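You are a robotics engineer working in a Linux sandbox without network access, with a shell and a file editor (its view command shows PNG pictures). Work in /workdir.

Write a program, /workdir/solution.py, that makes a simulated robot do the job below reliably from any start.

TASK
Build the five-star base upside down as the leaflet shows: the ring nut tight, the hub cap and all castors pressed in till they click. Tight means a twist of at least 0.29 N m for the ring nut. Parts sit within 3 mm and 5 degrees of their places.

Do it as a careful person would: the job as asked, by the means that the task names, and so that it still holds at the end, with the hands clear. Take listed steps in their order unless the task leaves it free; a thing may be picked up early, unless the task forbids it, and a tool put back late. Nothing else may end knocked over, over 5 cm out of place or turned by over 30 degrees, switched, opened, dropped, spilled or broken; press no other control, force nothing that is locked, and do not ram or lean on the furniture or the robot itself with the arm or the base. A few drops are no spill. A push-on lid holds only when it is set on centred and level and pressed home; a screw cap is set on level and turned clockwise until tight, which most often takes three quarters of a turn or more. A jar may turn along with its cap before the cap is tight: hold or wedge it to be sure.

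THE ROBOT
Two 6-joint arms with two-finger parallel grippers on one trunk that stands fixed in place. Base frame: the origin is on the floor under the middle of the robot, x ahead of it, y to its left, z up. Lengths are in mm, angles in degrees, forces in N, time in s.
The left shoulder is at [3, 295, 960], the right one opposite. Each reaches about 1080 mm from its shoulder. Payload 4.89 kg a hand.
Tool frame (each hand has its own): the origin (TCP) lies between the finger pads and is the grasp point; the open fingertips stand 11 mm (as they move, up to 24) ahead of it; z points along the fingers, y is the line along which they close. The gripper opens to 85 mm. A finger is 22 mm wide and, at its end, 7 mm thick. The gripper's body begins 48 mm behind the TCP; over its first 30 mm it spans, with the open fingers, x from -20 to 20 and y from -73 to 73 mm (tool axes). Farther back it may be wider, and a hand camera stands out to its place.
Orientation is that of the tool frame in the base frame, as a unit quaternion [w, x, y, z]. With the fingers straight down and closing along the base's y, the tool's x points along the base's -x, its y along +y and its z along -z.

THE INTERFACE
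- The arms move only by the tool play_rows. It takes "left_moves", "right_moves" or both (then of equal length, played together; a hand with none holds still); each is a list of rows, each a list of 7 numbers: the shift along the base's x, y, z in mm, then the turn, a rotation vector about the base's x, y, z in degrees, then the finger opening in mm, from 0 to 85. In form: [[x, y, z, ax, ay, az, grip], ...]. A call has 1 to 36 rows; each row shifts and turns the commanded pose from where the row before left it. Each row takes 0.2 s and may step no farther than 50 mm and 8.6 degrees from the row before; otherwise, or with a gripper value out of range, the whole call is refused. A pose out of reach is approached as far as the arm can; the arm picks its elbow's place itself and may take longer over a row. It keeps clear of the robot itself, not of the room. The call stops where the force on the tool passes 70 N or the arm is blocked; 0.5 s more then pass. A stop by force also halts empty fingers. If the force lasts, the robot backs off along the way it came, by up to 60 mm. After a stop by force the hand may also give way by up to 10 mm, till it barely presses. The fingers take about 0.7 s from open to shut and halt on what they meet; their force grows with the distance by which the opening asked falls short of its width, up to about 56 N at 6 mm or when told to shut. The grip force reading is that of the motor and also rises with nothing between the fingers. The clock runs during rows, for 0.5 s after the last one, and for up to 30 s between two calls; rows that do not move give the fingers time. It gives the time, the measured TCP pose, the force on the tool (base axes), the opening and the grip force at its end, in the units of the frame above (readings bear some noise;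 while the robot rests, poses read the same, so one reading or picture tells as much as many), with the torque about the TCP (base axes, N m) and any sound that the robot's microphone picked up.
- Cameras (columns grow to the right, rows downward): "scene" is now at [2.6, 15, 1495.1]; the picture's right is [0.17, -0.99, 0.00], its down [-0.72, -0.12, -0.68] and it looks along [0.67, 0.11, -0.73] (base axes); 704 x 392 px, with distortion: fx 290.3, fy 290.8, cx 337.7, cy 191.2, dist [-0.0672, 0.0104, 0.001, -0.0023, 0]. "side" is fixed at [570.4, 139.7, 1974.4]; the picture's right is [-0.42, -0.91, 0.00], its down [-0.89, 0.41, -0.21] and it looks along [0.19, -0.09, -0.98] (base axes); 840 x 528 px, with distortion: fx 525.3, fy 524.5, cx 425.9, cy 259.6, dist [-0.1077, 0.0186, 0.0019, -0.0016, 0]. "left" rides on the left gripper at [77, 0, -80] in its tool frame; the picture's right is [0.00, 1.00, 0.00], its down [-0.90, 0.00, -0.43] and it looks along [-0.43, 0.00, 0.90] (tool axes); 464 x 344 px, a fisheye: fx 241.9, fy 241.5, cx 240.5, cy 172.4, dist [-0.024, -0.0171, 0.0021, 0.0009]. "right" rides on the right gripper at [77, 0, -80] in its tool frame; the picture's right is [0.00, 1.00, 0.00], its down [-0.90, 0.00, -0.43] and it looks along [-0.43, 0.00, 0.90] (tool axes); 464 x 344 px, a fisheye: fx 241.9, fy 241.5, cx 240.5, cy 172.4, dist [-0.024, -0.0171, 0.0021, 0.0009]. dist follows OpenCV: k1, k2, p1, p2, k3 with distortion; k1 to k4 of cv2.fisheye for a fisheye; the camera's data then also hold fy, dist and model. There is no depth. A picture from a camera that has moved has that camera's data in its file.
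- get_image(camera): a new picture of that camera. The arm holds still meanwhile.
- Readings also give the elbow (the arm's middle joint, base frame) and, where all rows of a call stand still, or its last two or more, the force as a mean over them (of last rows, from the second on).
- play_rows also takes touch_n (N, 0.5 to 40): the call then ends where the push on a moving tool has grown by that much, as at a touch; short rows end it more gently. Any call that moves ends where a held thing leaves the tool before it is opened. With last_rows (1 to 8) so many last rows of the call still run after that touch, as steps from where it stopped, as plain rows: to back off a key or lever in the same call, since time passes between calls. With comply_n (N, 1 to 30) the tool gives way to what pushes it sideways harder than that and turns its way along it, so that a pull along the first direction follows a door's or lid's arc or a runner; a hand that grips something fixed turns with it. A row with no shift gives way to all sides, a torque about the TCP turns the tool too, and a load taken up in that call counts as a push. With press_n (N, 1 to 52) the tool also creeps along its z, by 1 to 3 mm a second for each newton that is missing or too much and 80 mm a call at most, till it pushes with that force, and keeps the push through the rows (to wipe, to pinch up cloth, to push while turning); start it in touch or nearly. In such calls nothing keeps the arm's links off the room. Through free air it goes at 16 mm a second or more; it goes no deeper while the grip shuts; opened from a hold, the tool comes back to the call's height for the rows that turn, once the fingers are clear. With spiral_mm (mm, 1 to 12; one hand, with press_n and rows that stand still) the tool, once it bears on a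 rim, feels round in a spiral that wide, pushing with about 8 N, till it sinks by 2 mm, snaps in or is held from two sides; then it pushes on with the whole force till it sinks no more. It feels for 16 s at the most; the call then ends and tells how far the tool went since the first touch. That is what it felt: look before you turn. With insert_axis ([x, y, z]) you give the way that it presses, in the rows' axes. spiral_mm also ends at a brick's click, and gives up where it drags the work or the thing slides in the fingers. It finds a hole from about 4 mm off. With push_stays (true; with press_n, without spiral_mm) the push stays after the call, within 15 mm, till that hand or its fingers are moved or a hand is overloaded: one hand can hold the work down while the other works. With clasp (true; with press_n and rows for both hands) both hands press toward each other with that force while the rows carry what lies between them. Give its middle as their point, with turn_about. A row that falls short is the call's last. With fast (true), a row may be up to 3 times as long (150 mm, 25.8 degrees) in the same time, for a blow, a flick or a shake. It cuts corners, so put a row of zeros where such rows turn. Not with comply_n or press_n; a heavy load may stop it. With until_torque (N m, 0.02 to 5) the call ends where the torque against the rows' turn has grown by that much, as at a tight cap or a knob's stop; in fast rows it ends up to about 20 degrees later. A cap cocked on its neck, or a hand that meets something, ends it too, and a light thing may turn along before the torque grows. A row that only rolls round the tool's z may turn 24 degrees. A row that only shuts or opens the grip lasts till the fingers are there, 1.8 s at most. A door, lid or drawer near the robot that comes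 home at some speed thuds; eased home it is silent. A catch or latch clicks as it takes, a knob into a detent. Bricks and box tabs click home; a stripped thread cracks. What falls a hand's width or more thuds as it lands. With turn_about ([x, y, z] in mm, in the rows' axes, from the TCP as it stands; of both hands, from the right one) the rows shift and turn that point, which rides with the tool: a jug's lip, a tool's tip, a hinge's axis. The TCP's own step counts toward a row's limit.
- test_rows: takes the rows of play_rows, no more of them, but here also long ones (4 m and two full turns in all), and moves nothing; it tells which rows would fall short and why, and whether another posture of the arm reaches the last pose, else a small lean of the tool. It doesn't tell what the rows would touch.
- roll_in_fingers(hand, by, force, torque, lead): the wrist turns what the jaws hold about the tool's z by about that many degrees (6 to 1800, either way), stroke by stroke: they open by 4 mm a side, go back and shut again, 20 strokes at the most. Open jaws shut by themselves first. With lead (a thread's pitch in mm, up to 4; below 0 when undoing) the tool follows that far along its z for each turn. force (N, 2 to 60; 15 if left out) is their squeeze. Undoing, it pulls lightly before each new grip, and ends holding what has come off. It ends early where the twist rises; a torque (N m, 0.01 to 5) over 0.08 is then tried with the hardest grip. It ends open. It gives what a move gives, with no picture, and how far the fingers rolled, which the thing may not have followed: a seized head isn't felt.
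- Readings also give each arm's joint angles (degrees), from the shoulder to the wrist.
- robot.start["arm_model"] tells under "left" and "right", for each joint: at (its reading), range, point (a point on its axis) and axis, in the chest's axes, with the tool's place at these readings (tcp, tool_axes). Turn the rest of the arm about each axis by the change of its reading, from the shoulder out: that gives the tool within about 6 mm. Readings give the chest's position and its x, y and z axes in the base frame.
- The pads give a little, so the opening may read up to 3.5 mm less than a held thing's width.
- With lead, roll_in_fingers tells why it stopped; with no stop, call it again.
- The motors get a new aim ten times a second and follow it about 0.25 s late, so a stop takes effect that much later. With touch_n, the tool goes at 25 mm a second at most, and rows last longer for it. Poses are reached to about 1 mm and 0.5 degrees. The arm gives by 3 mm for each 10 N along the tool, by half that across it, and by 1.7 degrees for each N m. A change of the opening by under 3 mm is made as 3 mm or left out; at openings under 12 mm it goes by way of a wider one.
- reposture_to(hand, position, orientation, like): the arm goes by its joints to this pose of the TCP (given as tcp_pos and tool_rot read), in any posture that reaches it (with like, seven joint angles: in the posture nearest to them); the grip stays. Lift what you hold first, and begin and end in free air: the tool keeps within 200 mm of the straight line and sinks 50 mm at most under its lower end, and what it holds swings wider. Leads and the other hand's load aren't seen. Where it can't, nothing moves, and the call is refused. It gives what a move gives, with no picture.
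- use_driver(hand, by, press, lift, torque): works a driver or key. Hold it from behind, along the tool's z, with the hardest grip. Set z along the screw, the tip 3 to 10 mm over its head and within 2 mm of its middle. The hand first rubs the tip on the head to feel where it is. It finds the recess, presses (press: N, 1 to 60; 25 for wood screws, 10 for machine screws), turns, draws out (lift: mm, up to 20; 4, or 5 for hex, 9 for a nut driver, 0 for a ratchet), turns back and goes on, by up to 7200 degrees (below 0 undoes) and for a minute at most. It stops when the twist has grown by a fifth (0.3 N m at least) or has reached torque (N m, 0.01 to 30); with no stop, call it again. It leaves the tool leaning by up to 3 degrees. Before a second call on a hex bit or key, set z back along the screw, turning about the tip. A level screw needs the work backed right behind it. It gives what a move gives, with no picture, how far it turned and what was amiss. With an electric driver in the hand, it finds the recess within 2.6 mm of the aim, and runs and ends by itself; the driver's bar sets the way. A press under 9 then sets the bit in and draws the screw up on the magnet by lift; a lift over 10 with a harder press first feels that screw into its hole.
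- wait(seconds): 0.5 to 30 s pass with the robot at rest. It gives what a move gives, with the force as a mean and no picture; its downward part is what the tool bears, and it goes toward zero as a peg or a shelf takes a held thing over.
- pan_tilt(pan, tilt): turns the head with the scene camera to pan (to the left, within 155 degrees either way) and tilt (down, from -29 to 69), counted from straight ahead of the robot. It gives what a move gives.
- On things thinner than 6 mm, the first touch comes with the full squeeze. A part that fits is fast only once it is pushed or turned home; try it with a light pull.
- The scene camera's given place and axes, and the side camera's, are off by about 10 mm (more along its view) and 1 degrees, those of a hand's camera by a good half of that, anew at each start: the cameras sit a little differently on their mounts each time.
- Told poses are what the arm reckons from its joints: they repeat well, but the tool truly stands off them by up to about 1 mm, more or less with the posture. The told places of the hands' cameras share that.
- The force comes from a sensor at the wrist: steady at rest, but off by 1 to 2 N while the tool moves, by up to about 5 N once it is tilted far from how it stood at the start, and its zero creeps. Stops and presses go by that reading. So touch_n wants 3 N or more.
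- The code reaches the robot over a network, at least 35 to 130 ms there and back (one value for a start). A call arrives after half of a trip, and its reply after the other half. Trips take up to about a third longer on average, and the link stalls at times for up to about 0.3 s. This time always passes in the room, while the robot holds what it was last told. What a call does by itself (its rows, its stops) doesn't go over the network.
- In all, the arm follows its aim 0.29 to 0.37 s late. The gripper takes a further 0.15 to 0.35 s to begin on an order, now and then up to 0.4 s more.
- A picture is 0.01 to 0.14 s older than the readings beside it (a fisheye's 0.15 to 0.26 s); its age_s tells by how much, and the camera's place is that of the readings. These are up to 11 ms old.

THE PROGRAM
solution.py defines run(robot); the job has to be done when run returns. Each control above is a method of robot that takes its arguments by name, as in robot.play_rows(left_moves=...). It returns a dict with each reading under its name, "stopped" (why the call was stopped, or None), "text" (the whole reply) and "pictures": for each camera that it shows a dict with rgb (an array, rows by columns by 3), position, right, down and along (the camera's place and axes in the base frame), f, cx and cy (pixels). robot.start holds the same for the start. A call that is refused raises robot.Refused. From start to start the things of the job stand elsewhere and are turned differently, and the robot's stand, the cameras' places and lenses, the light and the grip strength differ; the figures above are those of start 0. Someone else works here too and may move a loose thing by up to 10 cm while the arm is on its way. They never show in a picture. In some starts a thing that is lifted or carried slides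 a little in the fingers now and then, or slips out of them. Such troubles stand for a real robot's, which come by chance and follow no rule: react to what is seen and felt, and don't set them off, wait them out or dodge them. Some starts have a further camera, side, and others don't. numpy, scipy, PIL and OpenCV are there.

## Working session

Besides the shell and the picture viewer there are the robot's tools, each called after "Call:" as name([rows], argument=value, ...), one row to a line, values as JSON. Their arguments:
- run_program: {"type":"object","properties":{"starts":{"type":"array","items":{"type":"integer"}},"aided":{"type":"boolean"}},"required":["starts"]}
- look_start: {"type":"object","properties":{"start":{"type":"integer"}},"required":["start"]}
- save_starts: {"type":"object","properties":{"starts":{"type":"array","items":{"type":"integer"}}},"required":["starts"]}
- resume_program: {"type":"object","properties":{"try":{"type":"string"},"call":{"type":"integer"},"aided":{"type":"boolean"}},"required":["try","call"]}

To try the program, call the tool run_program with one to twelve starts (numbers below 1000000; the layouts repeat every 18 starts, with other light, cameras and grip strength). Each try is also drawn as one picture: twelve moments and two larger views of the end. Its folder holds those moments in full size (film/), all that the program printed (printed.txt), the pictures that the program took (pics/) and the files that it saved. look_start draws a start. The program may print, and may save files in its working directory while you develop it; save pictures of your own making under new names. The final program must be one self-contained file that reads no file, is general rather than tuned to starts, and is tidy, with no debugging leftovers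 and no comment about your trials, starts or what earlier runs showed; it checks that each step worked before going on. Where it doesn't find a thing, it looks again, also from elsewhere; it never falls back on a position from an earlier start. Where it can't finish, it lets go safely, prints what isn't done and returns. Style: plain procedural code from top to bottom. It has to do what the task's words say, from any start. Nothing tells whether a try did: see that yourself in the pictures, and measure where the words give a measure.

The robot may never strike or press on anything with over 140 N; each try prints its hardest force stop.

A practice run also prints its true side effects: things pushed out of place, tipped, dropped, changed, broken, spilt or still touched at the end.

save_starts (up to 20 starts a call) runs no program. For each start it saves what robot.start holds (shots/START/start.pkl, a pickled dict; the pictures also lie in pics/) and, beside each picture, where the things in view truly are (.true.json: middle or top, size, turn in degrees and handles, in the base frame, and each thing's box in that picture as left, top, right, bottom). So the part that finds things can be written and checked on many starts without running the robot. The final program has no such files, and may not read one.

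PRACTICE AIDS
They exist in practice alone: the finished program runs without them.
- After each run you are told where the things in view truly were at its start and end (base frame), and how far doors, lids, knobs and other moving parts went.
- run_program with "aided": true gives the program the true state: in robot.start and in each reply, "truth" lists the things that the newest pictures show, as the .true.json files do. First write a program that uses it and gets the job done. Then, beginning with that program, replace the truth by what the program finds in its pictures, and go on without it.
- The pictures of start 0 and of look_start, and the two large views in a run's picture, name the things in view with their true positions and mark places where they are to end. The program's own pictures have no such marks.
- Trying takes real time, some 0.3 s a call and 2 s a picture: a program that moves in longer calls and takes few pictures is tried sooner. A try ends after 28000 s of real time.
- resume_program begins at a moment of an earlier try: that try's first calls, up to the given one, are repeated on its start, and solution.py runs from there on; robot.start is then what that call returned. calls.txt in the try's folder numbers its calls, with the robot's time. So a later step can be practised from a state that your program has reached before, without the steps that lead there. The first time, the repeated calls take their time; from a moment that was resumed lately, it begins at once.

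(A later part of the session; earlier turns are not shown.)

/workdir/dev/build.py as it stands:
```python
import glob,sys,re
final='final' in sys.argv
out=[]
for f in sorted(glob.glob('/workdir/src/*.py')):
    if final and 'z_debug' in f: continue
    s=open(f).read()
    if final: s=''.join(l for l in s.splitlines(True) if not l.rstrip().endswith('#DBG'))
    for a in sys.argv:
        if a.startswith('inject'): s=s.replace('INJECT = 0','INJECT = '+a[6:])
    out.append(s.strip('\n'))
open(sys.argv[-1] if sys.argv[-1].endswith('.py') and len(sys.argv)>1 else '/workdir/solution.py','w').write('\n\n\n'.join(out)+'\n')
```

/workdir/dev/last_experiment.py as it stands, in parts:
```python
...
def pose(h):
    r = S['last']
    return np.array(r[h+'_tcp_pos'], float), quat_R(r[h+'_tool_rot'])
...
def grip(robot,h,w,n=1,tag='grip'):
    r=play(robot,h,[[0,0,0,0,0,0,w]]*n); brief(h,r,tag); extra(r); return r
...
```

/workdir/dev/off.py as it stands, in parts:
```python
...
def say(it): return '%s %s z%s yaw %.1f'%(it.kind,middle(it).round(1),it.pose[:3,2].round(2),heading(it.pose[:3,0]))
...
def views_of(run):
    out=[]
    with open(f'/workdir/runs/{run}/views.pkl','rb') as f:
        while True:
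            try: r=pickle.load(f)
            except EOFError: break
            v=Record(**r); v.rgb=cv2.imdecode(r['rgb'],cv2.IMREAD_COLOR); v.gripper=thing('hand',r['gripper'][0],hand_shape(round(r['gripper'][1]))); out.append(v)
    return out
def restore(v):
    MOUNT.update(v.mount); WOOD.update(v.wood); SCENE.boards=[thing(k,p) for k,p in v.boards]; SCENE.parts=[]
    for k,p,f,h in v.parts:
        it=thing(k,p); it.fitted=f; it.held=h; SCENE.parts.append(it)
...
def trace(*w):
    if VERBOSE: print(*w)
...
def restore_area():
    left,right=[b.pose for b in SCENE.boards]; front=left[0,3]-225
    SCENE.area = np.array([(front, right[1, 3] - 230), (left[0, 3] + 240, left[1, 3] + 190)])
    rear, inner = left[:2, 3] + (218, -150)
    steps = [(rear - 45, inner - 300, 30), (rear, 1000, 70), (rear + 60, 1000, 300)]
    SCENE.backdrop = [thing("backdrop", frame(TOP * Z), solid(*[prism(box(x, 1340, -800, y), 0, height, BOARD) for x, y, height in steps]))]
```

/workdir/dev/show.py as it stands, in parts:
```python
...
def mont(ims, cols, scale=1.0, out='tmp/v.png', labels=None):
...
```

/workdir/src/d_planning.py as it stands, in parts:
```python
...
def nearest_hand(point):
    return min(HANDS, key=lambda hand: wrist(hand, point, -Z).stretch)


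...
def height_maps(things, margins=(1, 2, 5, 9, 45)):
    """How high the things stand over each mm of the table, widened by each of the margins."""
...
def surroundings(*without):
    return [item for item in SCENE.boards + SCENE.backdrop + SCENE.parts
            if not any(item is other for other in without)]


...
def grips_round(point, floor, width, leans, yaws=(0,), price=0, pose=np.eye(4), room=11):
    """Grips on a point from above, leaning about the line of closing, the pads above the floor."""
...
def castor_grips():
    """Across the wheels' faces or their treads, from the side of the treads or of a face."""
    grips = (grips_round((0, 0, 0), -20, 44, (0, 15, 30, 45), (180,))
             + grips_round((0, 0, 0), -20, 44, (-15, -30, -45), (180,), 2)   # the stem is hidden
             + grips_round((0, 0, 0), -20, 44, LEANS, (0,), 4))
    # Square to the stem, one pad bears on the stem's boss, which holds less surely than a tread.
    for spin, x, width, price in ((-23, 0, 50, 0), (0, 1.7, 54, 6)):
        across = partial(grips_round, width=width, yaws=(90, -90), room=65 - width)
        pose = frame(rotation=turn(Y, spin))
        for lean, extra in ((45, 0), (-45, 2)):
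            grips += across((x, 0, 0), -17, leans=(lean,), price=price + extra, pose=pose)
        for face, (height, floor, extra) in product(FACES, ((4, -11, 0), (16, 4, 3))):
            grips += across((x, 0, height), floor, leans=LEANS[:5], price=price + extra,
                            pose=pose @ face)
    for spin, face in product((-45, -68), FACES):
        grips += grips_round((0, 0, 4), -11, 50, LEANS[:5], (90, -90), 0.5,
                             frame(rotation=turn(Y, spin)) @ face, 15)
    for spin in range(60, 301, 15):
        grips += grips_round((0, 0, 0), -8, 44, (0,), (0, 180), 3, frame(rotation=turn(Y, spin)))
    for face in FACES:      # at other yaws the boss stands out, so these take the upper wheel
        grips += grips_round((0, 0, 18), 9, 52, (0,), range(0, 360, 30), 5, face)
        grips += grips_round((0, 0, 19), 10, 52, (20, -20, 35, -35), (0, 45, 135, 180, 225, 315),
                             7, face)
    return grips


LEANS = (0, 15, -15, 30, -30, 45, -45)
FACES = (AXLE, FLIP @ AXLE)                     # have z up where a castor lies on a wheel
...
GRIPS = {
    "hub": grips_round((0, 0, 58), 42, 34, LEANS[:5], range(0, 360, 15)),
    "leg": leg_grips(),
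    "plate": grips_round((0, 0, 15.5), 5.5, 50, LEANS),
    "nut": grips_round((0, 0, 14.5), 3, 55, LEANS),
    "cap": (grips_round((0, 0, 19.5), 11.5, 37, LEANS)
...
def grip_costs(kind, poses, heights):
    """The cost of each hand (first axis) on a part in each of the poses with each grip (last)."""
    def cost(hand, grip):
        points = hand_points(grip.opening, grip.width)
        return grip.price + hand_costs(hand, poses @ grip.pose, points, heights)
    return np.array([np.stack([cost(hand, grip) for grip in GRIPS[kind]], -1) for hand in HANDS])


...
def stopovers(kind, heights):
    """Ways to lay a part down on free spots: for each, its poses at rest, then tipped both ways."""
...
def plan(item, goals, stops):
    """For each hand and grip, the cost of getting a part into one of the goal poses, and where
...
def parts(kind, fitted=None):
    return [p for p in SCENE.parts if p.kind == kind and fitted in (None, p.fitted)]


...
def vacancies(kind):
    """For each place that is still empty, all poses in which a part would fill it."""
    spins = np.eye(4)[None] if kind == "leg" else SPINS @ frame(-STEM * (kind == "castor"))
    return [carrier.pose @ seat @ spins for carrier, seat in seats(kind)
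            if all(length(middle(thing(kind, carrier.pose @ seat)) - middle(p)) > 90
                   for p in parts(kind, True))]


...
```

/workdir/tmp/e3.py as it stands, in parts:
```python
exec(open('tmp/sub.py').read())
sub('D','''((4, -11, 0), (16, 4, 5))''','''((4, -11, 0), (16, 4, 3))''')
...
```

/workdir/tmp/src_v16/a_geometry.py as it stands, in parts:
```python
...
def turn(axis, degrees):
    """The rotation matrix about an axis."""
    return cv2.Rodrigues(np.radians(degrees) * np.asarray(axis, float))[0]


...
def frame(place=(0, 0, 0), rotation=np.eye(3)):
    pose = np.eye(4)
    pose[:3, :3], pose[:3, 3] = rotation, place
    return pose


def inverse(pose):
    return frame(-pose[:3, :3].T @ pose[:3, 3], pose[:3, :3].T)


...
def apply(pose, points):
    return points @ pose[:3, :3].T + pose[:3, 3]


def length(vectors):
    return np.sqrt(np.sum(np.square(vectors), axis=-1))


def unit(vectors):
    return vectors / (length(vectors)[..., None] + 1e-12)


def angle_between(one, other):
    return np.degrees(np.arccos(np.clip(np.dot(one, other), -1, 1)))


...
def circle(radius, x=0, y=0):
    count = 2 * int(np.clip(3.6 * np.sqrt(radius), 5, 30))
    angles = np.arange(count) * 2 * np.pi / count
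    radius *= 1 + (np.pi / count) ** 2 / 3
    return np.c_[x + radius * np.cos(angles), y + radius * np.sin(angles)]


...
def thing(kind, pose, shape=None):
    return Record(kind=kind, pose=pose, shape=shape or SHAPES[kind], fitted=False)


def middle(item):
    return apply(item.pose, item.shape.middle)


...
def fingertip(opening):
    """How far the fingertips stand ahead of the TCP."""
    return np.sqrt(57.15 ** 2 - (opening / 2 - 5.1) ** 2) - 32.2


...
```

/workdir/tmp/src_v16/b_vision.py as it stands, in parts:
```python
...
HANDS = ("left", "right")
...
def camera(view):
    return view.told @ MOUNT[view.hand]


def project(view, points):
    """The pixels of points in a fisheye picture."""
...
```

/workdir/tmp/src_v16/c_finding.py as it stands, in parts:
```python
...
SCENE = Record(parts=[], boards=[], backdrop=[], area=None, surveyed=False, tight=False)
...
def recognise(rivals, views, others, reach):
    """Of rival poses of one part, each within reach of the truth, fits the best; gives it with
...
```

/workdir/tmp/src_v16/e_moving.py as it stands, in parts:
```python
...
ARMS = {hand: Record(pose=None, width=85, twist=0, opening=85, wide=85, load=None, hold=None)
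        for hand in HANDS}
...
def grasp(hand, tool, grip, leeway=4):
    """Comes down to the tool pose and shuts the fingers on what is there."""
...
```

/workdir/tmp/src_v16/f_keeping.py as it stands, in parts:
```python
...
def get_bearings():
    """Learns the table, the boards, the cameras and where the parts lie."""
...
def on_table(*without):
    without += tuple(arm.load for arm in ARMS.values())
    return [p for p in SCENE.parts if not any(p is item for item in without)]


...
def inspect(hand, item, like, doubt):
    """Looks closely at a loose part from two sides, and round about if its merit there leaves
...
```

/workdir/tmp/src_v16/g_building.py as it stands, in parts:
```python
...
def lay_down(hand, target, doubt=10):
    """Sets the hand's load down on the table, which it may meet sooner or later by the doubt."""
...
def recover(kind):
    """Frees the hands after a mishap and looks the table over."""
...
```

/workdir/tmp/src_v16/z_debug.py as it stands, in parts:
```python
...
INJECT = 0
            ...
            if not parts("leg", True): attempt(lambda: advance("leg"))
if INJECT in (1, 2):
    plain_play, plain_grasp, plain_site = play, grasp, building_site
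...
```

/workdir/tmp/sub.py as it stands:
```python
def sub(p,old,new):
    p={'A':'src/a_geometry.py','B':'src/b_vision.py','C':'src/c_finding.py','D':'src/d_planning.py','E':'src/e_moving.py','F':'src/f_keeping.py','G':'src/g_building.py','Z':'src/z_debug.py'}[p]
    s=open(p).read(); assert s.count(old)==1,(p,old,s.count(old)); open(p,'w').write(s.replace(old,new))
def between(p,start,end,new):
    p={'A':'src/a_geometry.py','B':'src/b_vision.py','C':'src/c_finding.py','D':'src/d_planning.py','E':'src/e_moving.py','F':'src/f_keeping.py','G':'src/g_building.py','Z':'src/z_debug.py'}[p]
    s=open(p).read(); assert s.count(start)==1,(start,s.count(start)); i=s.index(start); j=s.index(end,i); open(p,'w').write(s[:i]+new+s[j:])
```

View /workdir/tmp/v.png

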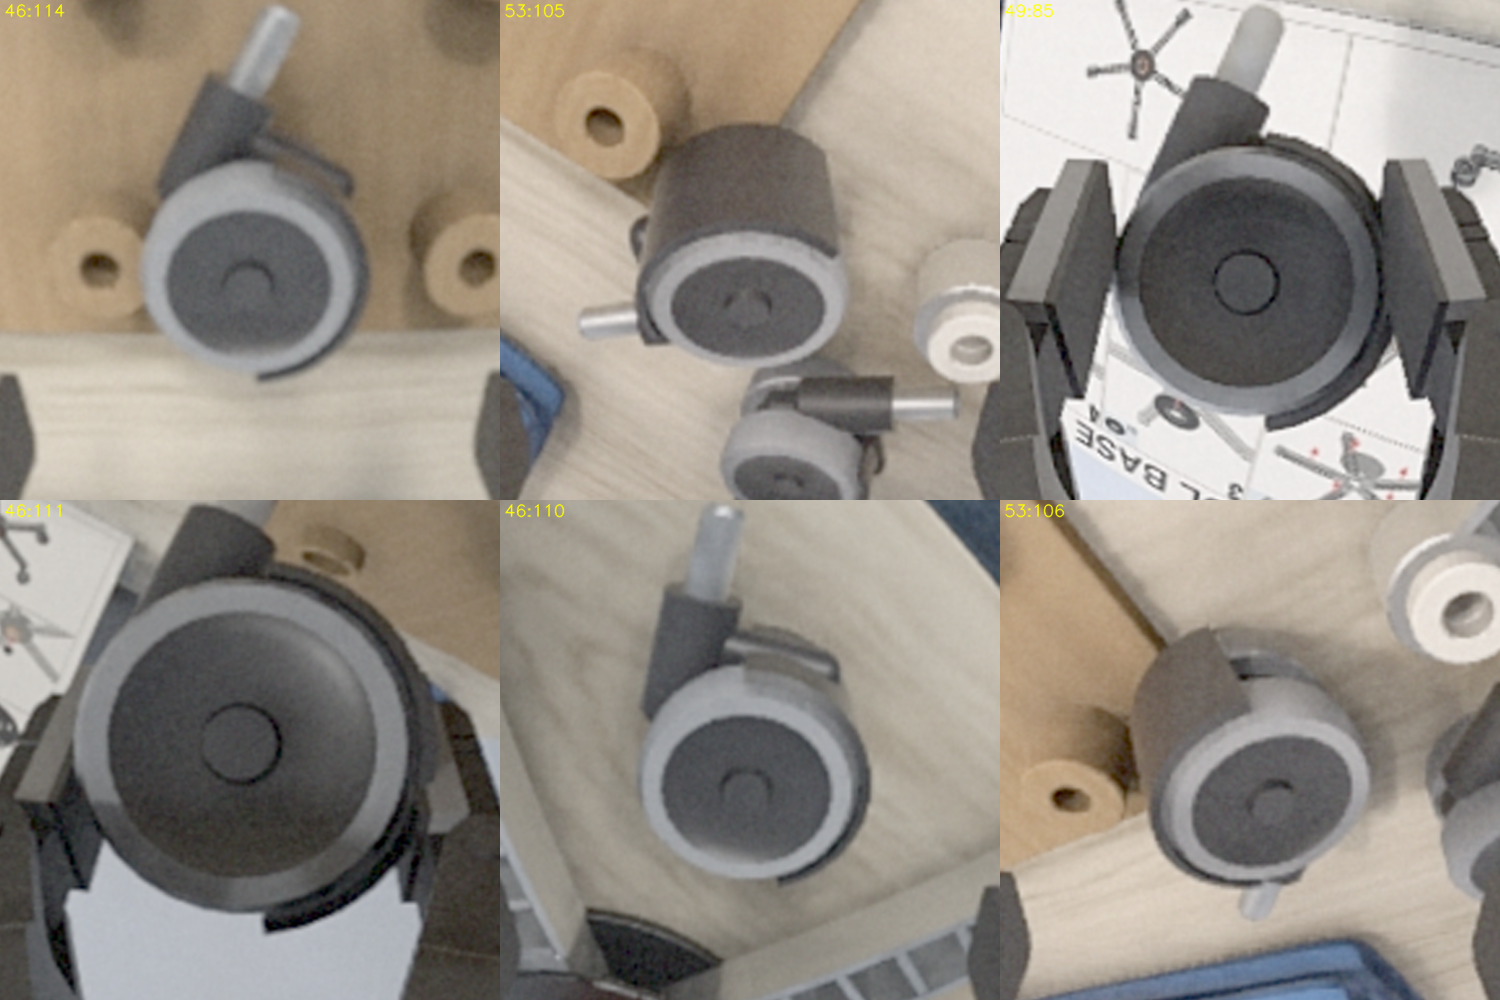

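```bash
cd /workdir; python3 - <<'EOF'
exec(open('dev/off.py').read())
ims=[];labs=[]
for run,i in (('019_start46',114),('019_start46',110),('019_start46',109),('019_start46',113),('019_start49',84),('019_start49',83)):
    V=views_of(run); v=V[i]; restore(v)
    eye=camera(v)
    it=min([p for p in SCENE.parts if not p.fitted],key=lambda p:angle_between(unit(middle(p)-eye[:3,3]),eye[:3,2]))
    it.pose=recognise([it],[v],on_table(it),8)[1].pose
    s=np.sign(it.pose[2,1]); K=9
    xs,zs=np.meshgrid(np.arange(-32,22,1/K),np.arange(-44,10,1/K))
    P=apply(it.pose,np.stack([xs,0*xs+2*s,zs],-1).reshape(-1,3)); uv=project(v,P).reshape(*xs.shape,2).astype(np.float32)
    im=cv2.remap((255*(v.rgb/255.)**0.5).astype(np.uint8),uv[...,0],uv[...,1],cv2.INTER_CUBIC)
    for x in range(-30,22,5):
        for z in range(-40,10,5): cv2.circle(im,((x+32)*K,(z+44)*K),2 if x%10 or z%10 else 3,(255,0,0) if x and z else (0,255,0),-1)
    cv2.circle(im,(32*K,44*K),28*K,(255,255,0),1)
    ims.append(im); labs.append(run[-2:]+':%d'%i)
mont(ims,3,labels=labs)
EOF
```

```text
(no output)
```

View /workdir/tmp/v.png

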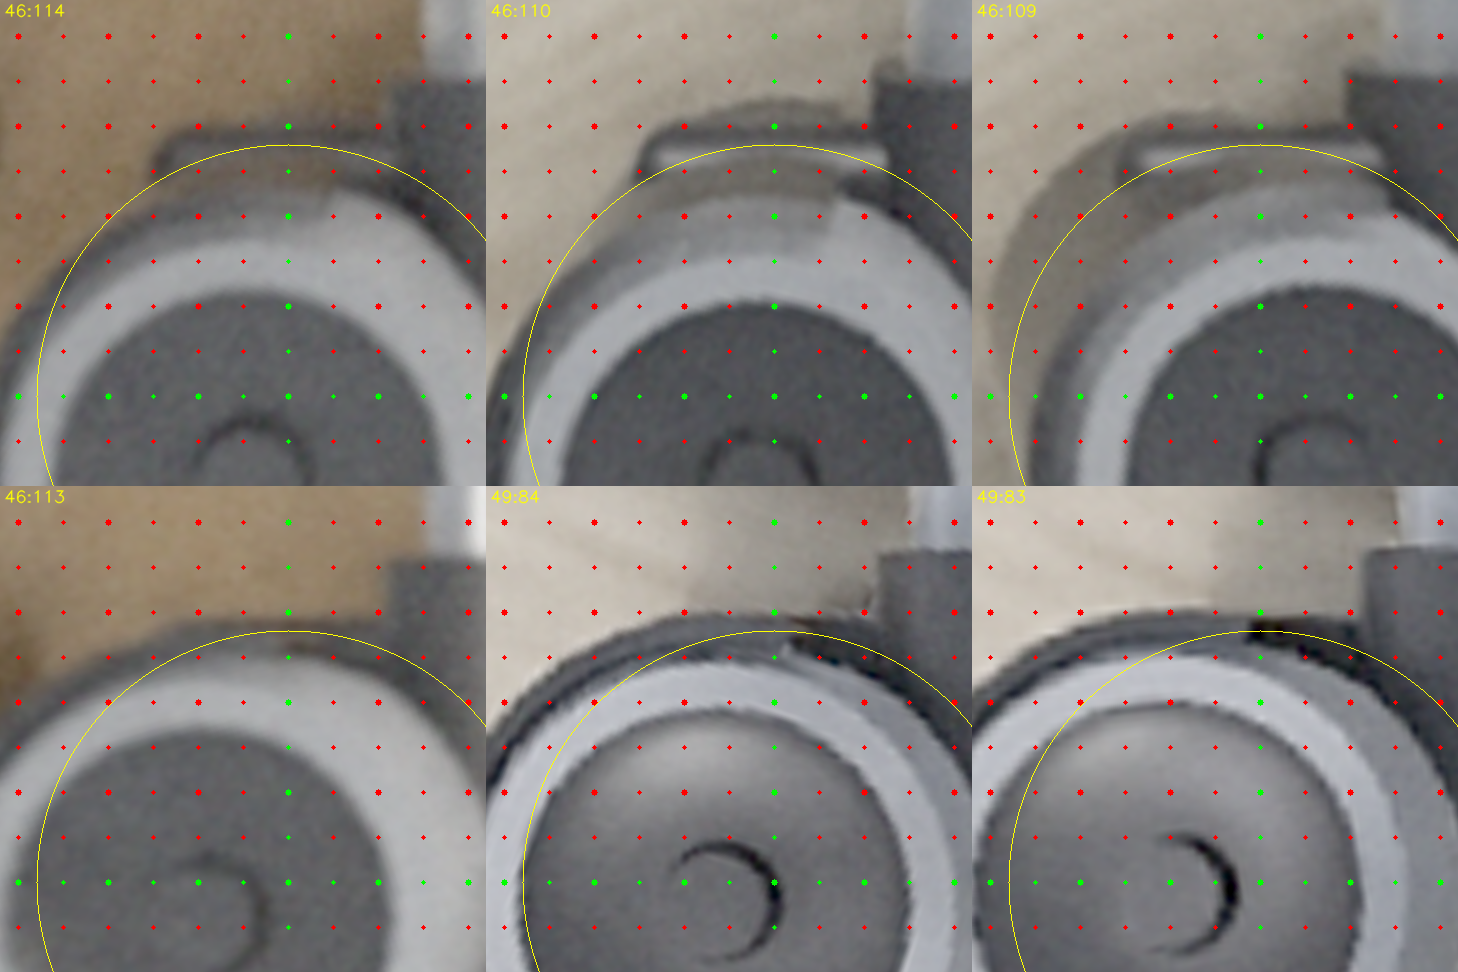

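```bash
cd /workdir; cat > tmp/x11.py <<'EOF'
exec(open('dev/off.py').read())
import glob,re
old={}; exec(''.join(open('tmp/src_v16/'+n).read() for n in ('a_geometry.py','b_vision.py','c_finding.py','d_planning.py')),old)
def tag(g):
    P=apply(g.pose,np.array([(x,0,fingertip(g.width)) for x in (-11,11)])); s=np.sign(g.pose[1,2])
    return 'faces' if abs(g.pose[1,1])>.9 else 'deep' if (P[:,1]*s).max()>5 else 'shallow'
T0=np.array([tag(g) for g in old['GRIPS']['castor']])
G=GRIPS['castor']; del G[102:142]; T=[tag(g) for g in G]
it=thing('castor',np.eye(4)); boss=np.array([(20+9.1*np.cos(a),9.1*np.sin(a),z) for a in np.linspace(0,6.28,40) for z in (-30,-33,-36)])
for name,spin,c,width,opening in (('s35',-35,(0,0),50,65),('s63',-63,(-1.7,-3.4),57,70),('s90',-90,(-4,-2.5),55,67)):
    for face in FACES:
        pose=frame((c[0],0,c[1]),turn(Y,spin))@face
        for k,g in enumerate(grips_round((0,0,4),-11,width,LEANS[:5],(90,-90),0.5,pose,opening-width)):
            P=apply(inverse(g.pose),boss); gap=abs(P[P[:,2]<fingertip(width),0]).min()-11
            if name=='s90': print(k,LEANS[k%5],round(gap,1),end='; ')
            if name!='s90' or gap>2.5: G.append(g); T.append(name)
T=np.array(T); print()
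for f in sorted(glob.glob('runs/01[7-9]_*/log.txt')):
    run=f.split('/')[1]; L=open(f).read().splitlines(); V=None; last=None
    for k,l in enumerate(L):
        m=re.match(r'\s*[\d.]+    view (\d+)',l)
        if m: last=int(m[1])
        m=re.match(r'\s*([\d.]+) choice (\w+) (\S+) (\w+) (\d+) castor \[(.*?)\]',l)
        if m and T0[int(m[5])]=='shallow' and 'inspect' in L[k-1]:
            V=V or views_of(run); restore(V[last]); restore_area(); pos=np.array(m[6].split(),float)
            it=min(parts('castor',False),key=lambda p:length(middle(p)-pos))
            it.pose=recognise([it],[V[last-1],V[last]],on_table(it),16)[1].pose
            goals=np.concatenate(vacancies('castor')); way=plan(it,goals,2)
            c=(grip_costs('castor',it.pose[None],height_maps(surroundings(it)))+way.ahead[:,None])[:,0]
            print(run,m[1],{t:float(round(c[:,T==t].min(),1)) for t in ('shallow','deep','s35','s63','s90')},flush=True)
EOF
timeout 575 python3 tmp/x11.py
```

```text
Traceback (most recent call last):
  File "/workdir/tmp/x11.py", line 14, in <module>
    P=apply(inverse(g.pose),boss); gap=abs(P[P[:,2]<fingertip(width),0]).min()-11
                                       ~~~~~~~~~~~~~~~~~~~~~~~~~~~~~~~~~~~~~^^
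ValueError: zero-size array to reduction operation minimum which has no identity
```

```bash
cd /workdir; sed -i 's/,0\]).min()-11/,0]).min(initial=99)-11/' tmp/x11.py; timeout 575 python3 tmp/x11.py
```

```text
0 0 3.9; 1 15 2.0; 2 -15 4.1; 3 30 0.3; 4 -30 2.7; 5 0 3.9; 6 15 4.1; 7 -15 2.0; 8 30 2.7; 9 -30 0.3; 0 0 3.9; 1 15 4.1; 2 -15 2.0; 3 30 2.7; 4 -30 0.3; 5 0 3.9; 6 15 2.0; 7 -15 4.1; 8 30 0.3; 9 -30 2.7; 
017_start35 720.9 {'shallow': 16.4, 'deep': 13.7, 's35': inf, 's63': inf, 's90': inf}
017_start35 787.0 {'shallow': 18.1, 'deep': 14.9, 's35': inf, 's63': 15.3, 's90': inf}
017_start35 858.5 {'shallow': 25.7, 'deep': inf, 's35': inf, 's63': inf, 's90': inf}
017_start38 1055.5 {'shallow': 16.2, 'deep': 14.9, 's35': inf, 's63': inf, 's90': inf}
017_start40 841.3 {'shallow': 16.3, 'deep': 23.0, 's35': 13.8, 's63': 11.4, 's90': inf}
017_start41 735.2 {'shallow': 16.2, 'deep': inf, 's35': 11.9, 's63': 11.4, 's90': 11.2}
018_start42 773.6 {'shallow': 16.3, 'deep': inf, 's35': inf, 's63': 11.6, 's90': 11.6}
018_start42 839.9 {'shallow': 16.9, 'deep': 13.6, 's35': inf, 's63': 14.0, 's90': 11.9}
018_start43 675.5 {'shallow': 16.3, 'deep': inf, 's35': inf, 's63': 13.4, 's90': 11.5}
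018_start43 742.0 {'shallow': 25.5, 'deep': inf, 's35': inf, 's63': inf, 's90': inf}
018_start45 785.9 {'shallow': 18.9, 'deep': inf, 's35': inf, 's63': 11.5, 's90': inf}
018_start45 859.6 {'shallow': 16.3, 'deep': inf, 's35': inf, 's63': 14.7, 's90': 11.5}
018_start45 930.7 {'shallow': 16.4, 'deep': 25.1, 's35': inf, 's63': inf, 's90': inf}
019_start46 913.5 {'shallow': 16.2, 'deep': inf, 's35': inf, 's63': inf, 's90': 11.3}
019_start47 848.8 {'shallow': 17.2, 'deep': 13.6, 's35': inf, 's63': inf, 's90': inf}
019_start48 923.6 {'shallow': 16.7, 'deep': inf, 's35': inf, 's63': 11.8, 's90': 11.9}
019_start49 872.2 {'shallow': 16.4, 'deep': inf, 's35': inf, 's63': 11.9, 's90': 13.4}
019_start50 648.0 {'shallow': 24.9, 'deep': inf, 's35': inf, 's63': inf, 's90': inf}
019_start50 765.4 {'shallow': 16.3, 'deep': 13.0, 's35': 14.0, 's63': inf, 's90': inf}
019_start50 835.7 {'shallow': 16.4, 'deep': inf, 's35': inf, 's63': 12.0, 's90': 11.2}
019_start50 902.1 {'shallow': 24.6, 'deep': 21.4, 's35': inf, 's63': inf, 's90': 13.1}
019_start52 866.0 {'shallow': 16.1, 'deep': 12.8, 's35': 14.1, 's63': 11.2, 's90': 11.3}
019_start53 771.7 {'shallow': 16.4, 'deep': 13.1, 's35': inf, 's63': inf, 's90': inf}
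019_start53 838.1 {'shallow': 18.1, 'deep': 14.8, 's35': inf, 's63': 13.6, 's90': inf}
019_start53 895.8 {'shallow': 18.2, 'deep': 14.3, 's35': inf, 's63': inf, 's90': inf}
```

```bash
cd /workdir; cat > tmp/e4.py <<'EOF'
exec(open('tmp/sub.py').read())
between('D','''    for spin, face in product((-45, -68), FACES):''','''    for spin in range(60, 301, 15):''','''    for face in FACES:      # along the stem, with one pad on the flat rib beside the boss
        grips += grips_round((0, 0, 4), -11, 55, LEANS[:3], (90, -90), 0.5,
                             frame((-5, 0, -2.5), turn(Y, -90)) @ face, 12)
''')
sub('Z','''if INJECT in (1, 2):''','''if INJECT == 4:
    def build():
        try: get_bearings()
        except RuntimeError: get_bearings()
        for item in parts("castor") * 2:
            try:
                if not any(item is p for p in SCENE.parts): continue
                hand = nearest_hand(middle(item))
                for rnd in range(2):
                    heights = height_maps(surroundings(item)); rests = stopovers("castor", heights)
                    costs = grip_costs("castor", rests, heights) + grip_costs("castor", item.pose[None], heights)[:, None, None]
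                    costs[..., :102] = np.inf; costs[..., 114:] = np.inf
                    h, r, t, s, g = np.unravel_index(np.argmin(costs), costs.shape); hand, grip = HANDS[h], GRIPS["castor"][g]; arm = ARMS[hand]
                    trace("test", hand, costs.min(), g, say(item))
                    if not np.isfinite(costs.min()): break
                    if not rnd: inspect(hand, item, (item.pose @ grip.pose)[:3, :3], 0.45)
                if not np.isfinite(costs.min()): continue
                grasp(hand, item.pose @ grip.pose, grip); arm.load, arm.hold = item, inverse(arm.pose) @ item.pose; arm.origins = [thing("castor", item.pose)]
                trace("gripped", arm.width)
                lay_down(hand, rests[r, t, s]); trace("expected", say(item))
                inspect(hand, item, arm.pose[:3, :3], 0.45)
            except RuntimeError as e: trace("MISHAP", e); recover("castor")
if INJECT in (1, 2):''')
sub('Z','INJECT = 0','INJECT = 4')
EOF
python3 tmp/e4.py; python3 dev/build.py; python3 - <<'EOF'
exec(open('/workdir/dev/off.py').read())
G=GRIPS['castor']; print(len(G),[(i,G[i].width,G[i].opening) for i in (101,102,113,114)])
EOF
```

```text
220 [(101, 54, 65), (102, 55, 67), (113, 55, 67), (114, 44, 55)]
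```

Call:
run_program(starts=[42,43,46,50], aided=true)

```text
start 42: the program ran to its end; ended at 401 s after 194 calls; force stops 0; side effects: none; picture: runs/020_start42/film.png
truly, at the start (base frame, mm): star base hub middle [877.0, 134.0, 777.0], turned -75.0 degrees; star base leg middle [739.0, 730.0, 764.0], turned 0.0 degrees; castor bush middle [769.0, -59.0, 753.0], turned 72.0 degrees; star base leg middle [739.0, 668.0, 764.0], turned 0.0 degrees; castor bush middle [695.0, -42.0, 753.0], turned -56.0 degrees; star base leg middle [739.0, 606.0, 764.0], turned 0.0 degrees; castor bush middle [640.0, -52.0, 753.0], turned -1.0 degrees; star base leg middle [739.0, 544.0, 764.0], turned 0.0 degrees; castor bush middle [718.0, -405.0, 762.0], turned -12.0 degrees; star base leg middle [739.0, 482.0, 764.0], turned 0.0 degrees; castor bush middle [648.0, -328.0, 762.0], turned -168.0 degrees; clamp plate middle [950.0, 688.0, 758.0], turned -90.0 degrees; soft tread castor middle [637.0, -211.0, 769.0], turned -21.0 degrees; soft tread castor middle [702.0, -96.0, 770.0], turned -133.0 degrees; soft tread castor middle [837.0, -365.0, 771.0], turned 136.0 degrees; soft tread castor middle [881.0, -66.0, 762.0], turned 60.0 degrees
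truly, at the end (base frame, mm): star base hub middle [877.0, 134.0, 777.0], turned -75.0 degrees; star base leg middle [739.0, 730.0, 764.0], turned 0.0 degrees; castor bush middle [769.0, -59.0, 753.0], turned 72.0 degrees; star base leg middle [739.0, 668.0, 764.0], turned 0.0 degrees; castor bush middle [695.0, -42.0, 753.0], turned -56.0 degrees; star base leg middle [739.0, 606.0, 764.0], turned 0.0 degrees; castor bush middle [640.0, -52.0, 753.0], turned -1.0 degrees; star base leg middle [739.0, 544.0, 764.0], turned 0.0 degrees; castor bush middle [718.0, -405.0, 762.0], turned -12.0 degrees; star base leg middle [739.0, 482.0, 764.0], turned 0.0 degrees; castor bush middle [648.0, -328.0, 762.0], turned -168.0 degrees; clamp plate middle [950.0, 688.0, 758.0], turned -90.0 degrees; soft tread castor middle [786.0, 286.0, 762.0], turned 0.0 degrees; soft tread castor middle [652.0, 17.0, 762.0], turned -150.0 degrees; soft tread castor middle [791.0, 15.0, 762.0], turned -150.0 degrees; soft tread castor middle [696.0, 115.0, 762.0], turned 30.0 degrees
Not done: fitting 1 hub(s) and the steps after it.
t 400.7

start 43: the program ran to its end; ended at 286 s after 132 calls; force stops 0; side effects: none; picture: runs/020_start43/film.png
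truly, at the start (base frame, mm): star base hub middle [855.0, 230.0, 777.0], turned -72.0 degrees; star base leg middle [739.0, 801.0, 764.0], turned 0.0 degrees; castor bush middle [663.0, -52.0, 762.0], turned -91.0 degrees; star base leg middle [739.0, 739.0, 764.0], turned 0.0 degrees; castor bush middle [771.0, -45.0, 762.0], turned -66.0 degrees; star base leg middle [739.0, 677.0, 764.0], turned 0.0 degrees; castor bush middle [622.0, 10.0, 753.0], turned 8.0 degrees; star base leg middle [949.0, 462.0, 759.0], turned 139.0 degrees; castor bush middle [858.0, -326.0, 762.0], turned 43.0 degrees; star base leg middle [739.0, 553.0, 764.0], turned 0.0 degrees; castor bush middle [870.0, -266.0, 762.0], turned 88.0 degrees; clamp plate middle [950.0, 759.0, 758.0], turned -90.0 degrees; soft tread castor middle [736.0, 20.0, 762.0], turned -179.0 degrees; soft tread castor middle [743.0, -158.0, 771.0], turned 168.0 degrees; soft tread castor middle [737.0, -249.0, 771.0], turned 124.0 degrees; soft tread castor middle [942.0, -39.0, 762.0], turned -29.0 degrees
truly, at the end (base frame, mm): star base hub middle [855.0, 230.0, 777.0], turned -72.0 degrees; star base leg middle [739.0, 801.0, 764.0], turned 0.0 degrees; castor bush middle [663.0, -52.0, 762.0], turned -91.0 degrees; star base leg middle [739.0, 739.0, 764.0], turned 0.0 degrees; castor bush middle [771.0, -45.0, 762.0], turned -66.0 degrees; star base leg middle [739.0, 677.0, 764.0], turned 0.0 degrees; castor bush middle [622.0, 10.0, 753.0], turned 8.0 degrees; star base leg middle [949.0, 462.0, 759.0], turned 139.0 degrees; castor bush middle [858.0, -326.0, 762.0], turned 43.0 degrees; star base leg middle [739.0, 553.0, 764.0], turned 0.0 degrees; castor bush middle [870.0, -266.0, 762.0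], turned 88.0 degrees; clamp plate middle [950.0, 759.0, 758.0], turned -90.0 degrees; soft tread castor middle [693.0, 290.0, 762.0], turned 179.0 degrees; soft tread castor middle [680.0, 149.0, 762.0], turned -150.0 degrees; soft tread castor middle [715.0, 32.0, 762.0], turned -150.0 degrees; soft tread castor middle [942.0, -39.0, 762.0], turned -29.0 degrees
Not done: fitting 1 hub(s) and the steps after it.
t 285.7

start 46: the program ran to its end; ended at 347 s after 165 calls; force stops 0; side effects: none; picture: runs/020_start46/film.png
truly, at the start (base frame, mm): star base hub middle [779.0, 202.0, 777.0], turned -80.0 degrees; star base leg middle [668.0, 801.0, 764.0], turned 0.0 degrees; castor bush middle [662.0, 25.0, 753.0], turned -37.0 degrees; star base leg middle [668.0, 739.0, 764.0], turned 0.0 degrees; castor bush middle [692.0, -187.0, 762.0], turned 32.0 degrees; star base leg middle [668.0, 677.0, 764.0], turned 0.0 degrees; castor bush middle [550.0, -85.0, 753.0], turned -27.0 degrees; star base leg middle [668.0, 615.0, 764.0], turned 0.0 degrees; castor bush middle [832.0, -308.0, 762.0], turned 93.0 degrees; star base leg middle [668.0, 553.0, 764.0], turned 0.0 degrees; castor bush middle [737.0, -330.0, 762.0], turned 178.0 degrees; clamp plate middle [904.0, 805.0, 758.0], turned -127.0 degrees; soft tread castor middle [603.0, 5.0, 763.0], turned -29.0 degrees; soft tread castor middle [746.0, -49.0, 771.0], turned 158.0 degrees; soft tread castor middle [581.0, -357.0, 766.0], turned -96.0 degrees; soft tread castor middle [824.0, 9.0, 762.0], turned -132.0 degrees
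truly, at the end (base frame, mm): star base hub middle [779.0, 202.0, 777.0], turned -80.0 degrees; star base leg middle [668.0, 801.0, 764.0], turned 0.0 degrees; castor bush middle [662.0, 25.0, 753.0], turned -37.0 degrees; star base leg middle [668.0, 739.0, 764.0], turned 0.0 degrees; castor bush middle [692.0, -187.0, 762.0], turned 32.0 degrees; star base leg middle [668.0, 677.0, 764.0], turned 0.0 degrees; castor bush middle [550.0, -85.0, 753.0], turned -27.0 degrees; star base leg middle [668.0, 615.0, 764.0], turned 0.0 degrees; castor bush middle [832.0, -308.0, 762.0], turned 93.0 degrees; star base leg middle [668.0, 553.0, 764.0], turned 0.0 degrees; castor bush middle [737.0, -330.0, 762.0], turned 178.0 degrees; clamp plate middle [904.0, 805.0, 758.0], turned -127.0 degrees; soft tread castor middle [853.0, 377.0, 762.0], turned 0.0 degrees; soft tread castor middle [746.0, -49.0, 771.0], turned 158.0 degrees; soft tread castor middle [731.0, 82.0, 762.0], turned 30.0 degrees; soft tread castor middle [633.0, 287.0, 762.0], turned 180.0 degrees
Not done: fitting 1 hub(s) and the steps after it.
t 346.8

start 50: the program ran to its end; ended at 164 s after 69 calls; force stops 0; side effects: none; picture: runs/020_start50/film.png
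truly, at the start (base frame, mm): star base hub middle [920.0, 256.0, 777.0], turned -56.0 degrees; star base leg middle [774.0, 836.0, 764.0], turned 0.0 degrees; castor bush middle [651.0, 10.0, 753.0], turned 140.0 degrees; star base leg middle [774.0, 774.0, 764.0], turned 0.0 degrees; castor bush middle [678.0, 65.0, 753.0], turned -56.0 degrees; star base leg middle [774.0, 712.0, 764.0], turned 0.0 degrees; castor bush middle [657.0, -120.0, 753.0], turned -64.0 degrees; star base leg middle [774.0, 650.0, 764.0], turned 0.0 degrees; castor bush middle [752.0, -298.0, 762.0], turned -32.0 degrees; star base leg middle [774.0, 588.0, 764.0], turned 0.0 degrees; castor bush middle [905.0, -277.0, 762.0], turned 157.0 degrees; clamp plate middle [985.0, 794.0, 758.0], turned -90.0 degrees; soft tread castor middle [779.0, -70.0, 771.0], turned -177.0 degrees; soft tread castor middle [745.0, -133.0, 771.0], turned 152.0 degrees; soft tread castor middle [834.0, -301.0, 771.0], turned -23.0 degrees; soft tread castor middle [961.0, -8.0, 767.0], turned 3.0 degrees
truly, at the end (base frame, mm): star base hub middle [920.0, 256.0, 777.0], turned -56.0 degrees; star base leg middle [774.0, 836.0, 764.0], turned 0.0 degrees; castor bush middle [651.0, 10.0, 753.0], turned 140.0 degrees; star base leg middle [774.0, 774.0, 764.0], turned 0.0 degrees; castor bush middle [678.0, 65.0, 753.0], turned -56.0 degrees; star base leg middle [774.0, 712.0, 764.0], turned 0.0 degrees; castor bush middle [657.0, -120.0, 753.0], turned -64.0 degrees; star base leg middle [774.0, 650.0, 764.0], turned 0.0 degrees; castor bush middle [752.0, -298.0, 762.0], turned -32.0 degrees; star base leg middle [774.0, 588.0, 764.0], turned 0.0 degrees; castor bush middle [905.0, -277.0,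 762.0], turned 157.0 degrees; clamp plate middle [985.0, 794.0, 758.0], turned -90.0 degrees; soft tread castor middle [779.0, -70.0, 771.0], turned -177.0 degrees; soft tread castor middle [745.0, -133.0, 771.0], turned 152.0 degrees; soft tread castor middle [737.0, 344.0, 762.0], turned 0.0 degrees; soft tread castor middle [961.0, -8.0, 767.0], turned 3.0 degrees
Not done: fitting 1 hub(s) and the steps after it.
t 164.4
```

```bash
cd /workdir; for s in 42 43 46 50; do echo == $s; grep -E "gripped|MISHAP" runs/020_start$s/log.txt | awk '{printf "%s ", $3}'; echo; grep -A9 expected runs/020_start$s/log.txt | grep inspect | sed 's/.*inspect/inspect/' | awk '{$3="";print}' | sed 's/ \[.*moved/ moved/' ; done; sed -i 's/^INJECT = 4/INJECT = 0/' src/z_debug.py; grep -n "^INJECT" src/z_debug.py; python3 dev/build.py; python3 dev/build.py final tmp/final.py; awk 'length>100' tmp/final.py; wc -l tmp/final.py
```

```text
== 42
54.7 54.7 54.7 54.7 54.7 55.1 54.7 54.7 54.7 54.7 
inspect 0.72  moved [ 0.1 -0.7 -0. ] [-0.3 0.6 -1.8]
inspect 0.63  moved [ 0.7 -0.6 -1.1] [-0.2 0.2 0.3]
inspect 0.64  moved [-0.5 0.2 -0.5] [ 0.3 0.1 -0.3]
inspect 0.71  moved [-0.6 -0.4 -0.4] [-0.1 0.5 0.4]
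inspect 0.61  moved [ 0.1 0.5 -0.2] [ 0.2 0.2 -0.6]
inspect 0.71  moved [-0.6 0.4 -0.2] [-0.4 0.5 -0.3]
inspect 0.57  moved [ 0. -0.3 -0.9] [-0.3 0. -0.2]
inspect 0.62  moved [ 0. -0. -0.2] [ 0.3 0.2 -0.3]
inspect 0.71  moved [ 0.4 0.3 -0.4] [ 0. 0.5 -0.1]
inspect 0.63  moved [-0.2 -0.3 0. ] [ 0.3 0.1 -0.2]
== 43
54.7 54.7 54.7 54.7 54.7 54.7 
inspect 0.64  moved [-0.4 0.3 -1.6] [-0.2 -0.2 0. ]
inspect 0.59  moved [-0.1 -0.7 -0.9] [0.3 0. 0.6]
inspect 0.65  moved [-0.5 0.6 -1.1] [ 0.3 -0.1 -0.2]
inspect 0.61  moved [ 0.4 0.3 -2. ] [-0.3 -0.2 0.4]
inspect 0.6  moved [ 0.2 0.3 -0.9] [ 0.2 -0.1 0.2]
inspect 0.66  moved [-0.9 0.4 -1. ] [ 0.4 -0.1 0.1]
== 46
54.9 54.9 54.9 54.9 55.3 54.9 55.3 54.9 
inspect 0.77  moved [-0.8 0.5 -0.6] [-0.5 0.2 -0.2]
inspect 0.62  moved [-0.7 -0.6 -0.8] [-0.2 0.1 -0.6]
inspect 0.68  moved [-4.8 -1.1 -0.9] [-0.5 0.6 -1.8]
inspect 0.78  moved [-0.9 -0.9 -0.2] [ 0.3 0.4 -0.7]
inspect 0.78  moved [-1.1 0.6 -0.3] [-0.4 0.1 0.1]
inspect 0.62  moved [-0.6 -0.7 -1. ] [-0.2 0.2 -0. ]
inspect 0.69  moved [-0.8 1.4 -1.1] [-0.5 0. 0.2]
inspect 0.79  moved [ 0.3 -0.1 -0.6] [ 0.1 0.3 -0.2]
== 50
55.1 54.8 
inspect 0.75  moved [ 0.4 -0.2 -0.6] [-0.3 0.3 0.1]
inspect 0.79  moved [-0.4 -0.2 0.2] [-0.4 0.4 -0.5]
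27:INJECT = 0
1764 tmp/final.py
```

```bash
cd /workdir; (python3 dev/mock.py 10 2>&1 | tail -4) & (python3 dev/mock.py 8 2>&1 | tail -4); wait; grep -n "^INJECT" solution.py
```

```text
702 released left castor gap 0.0 err 0.18 tilt 0.0
The base is built.
t 710.4000000000226
real 156.1497061252594
714 released left castor gap 0.0 err 0.29 tilt 0.1
The base is built.
t 723.2000000000247
real 165.36407470703125
1815:INJECT = 0
```

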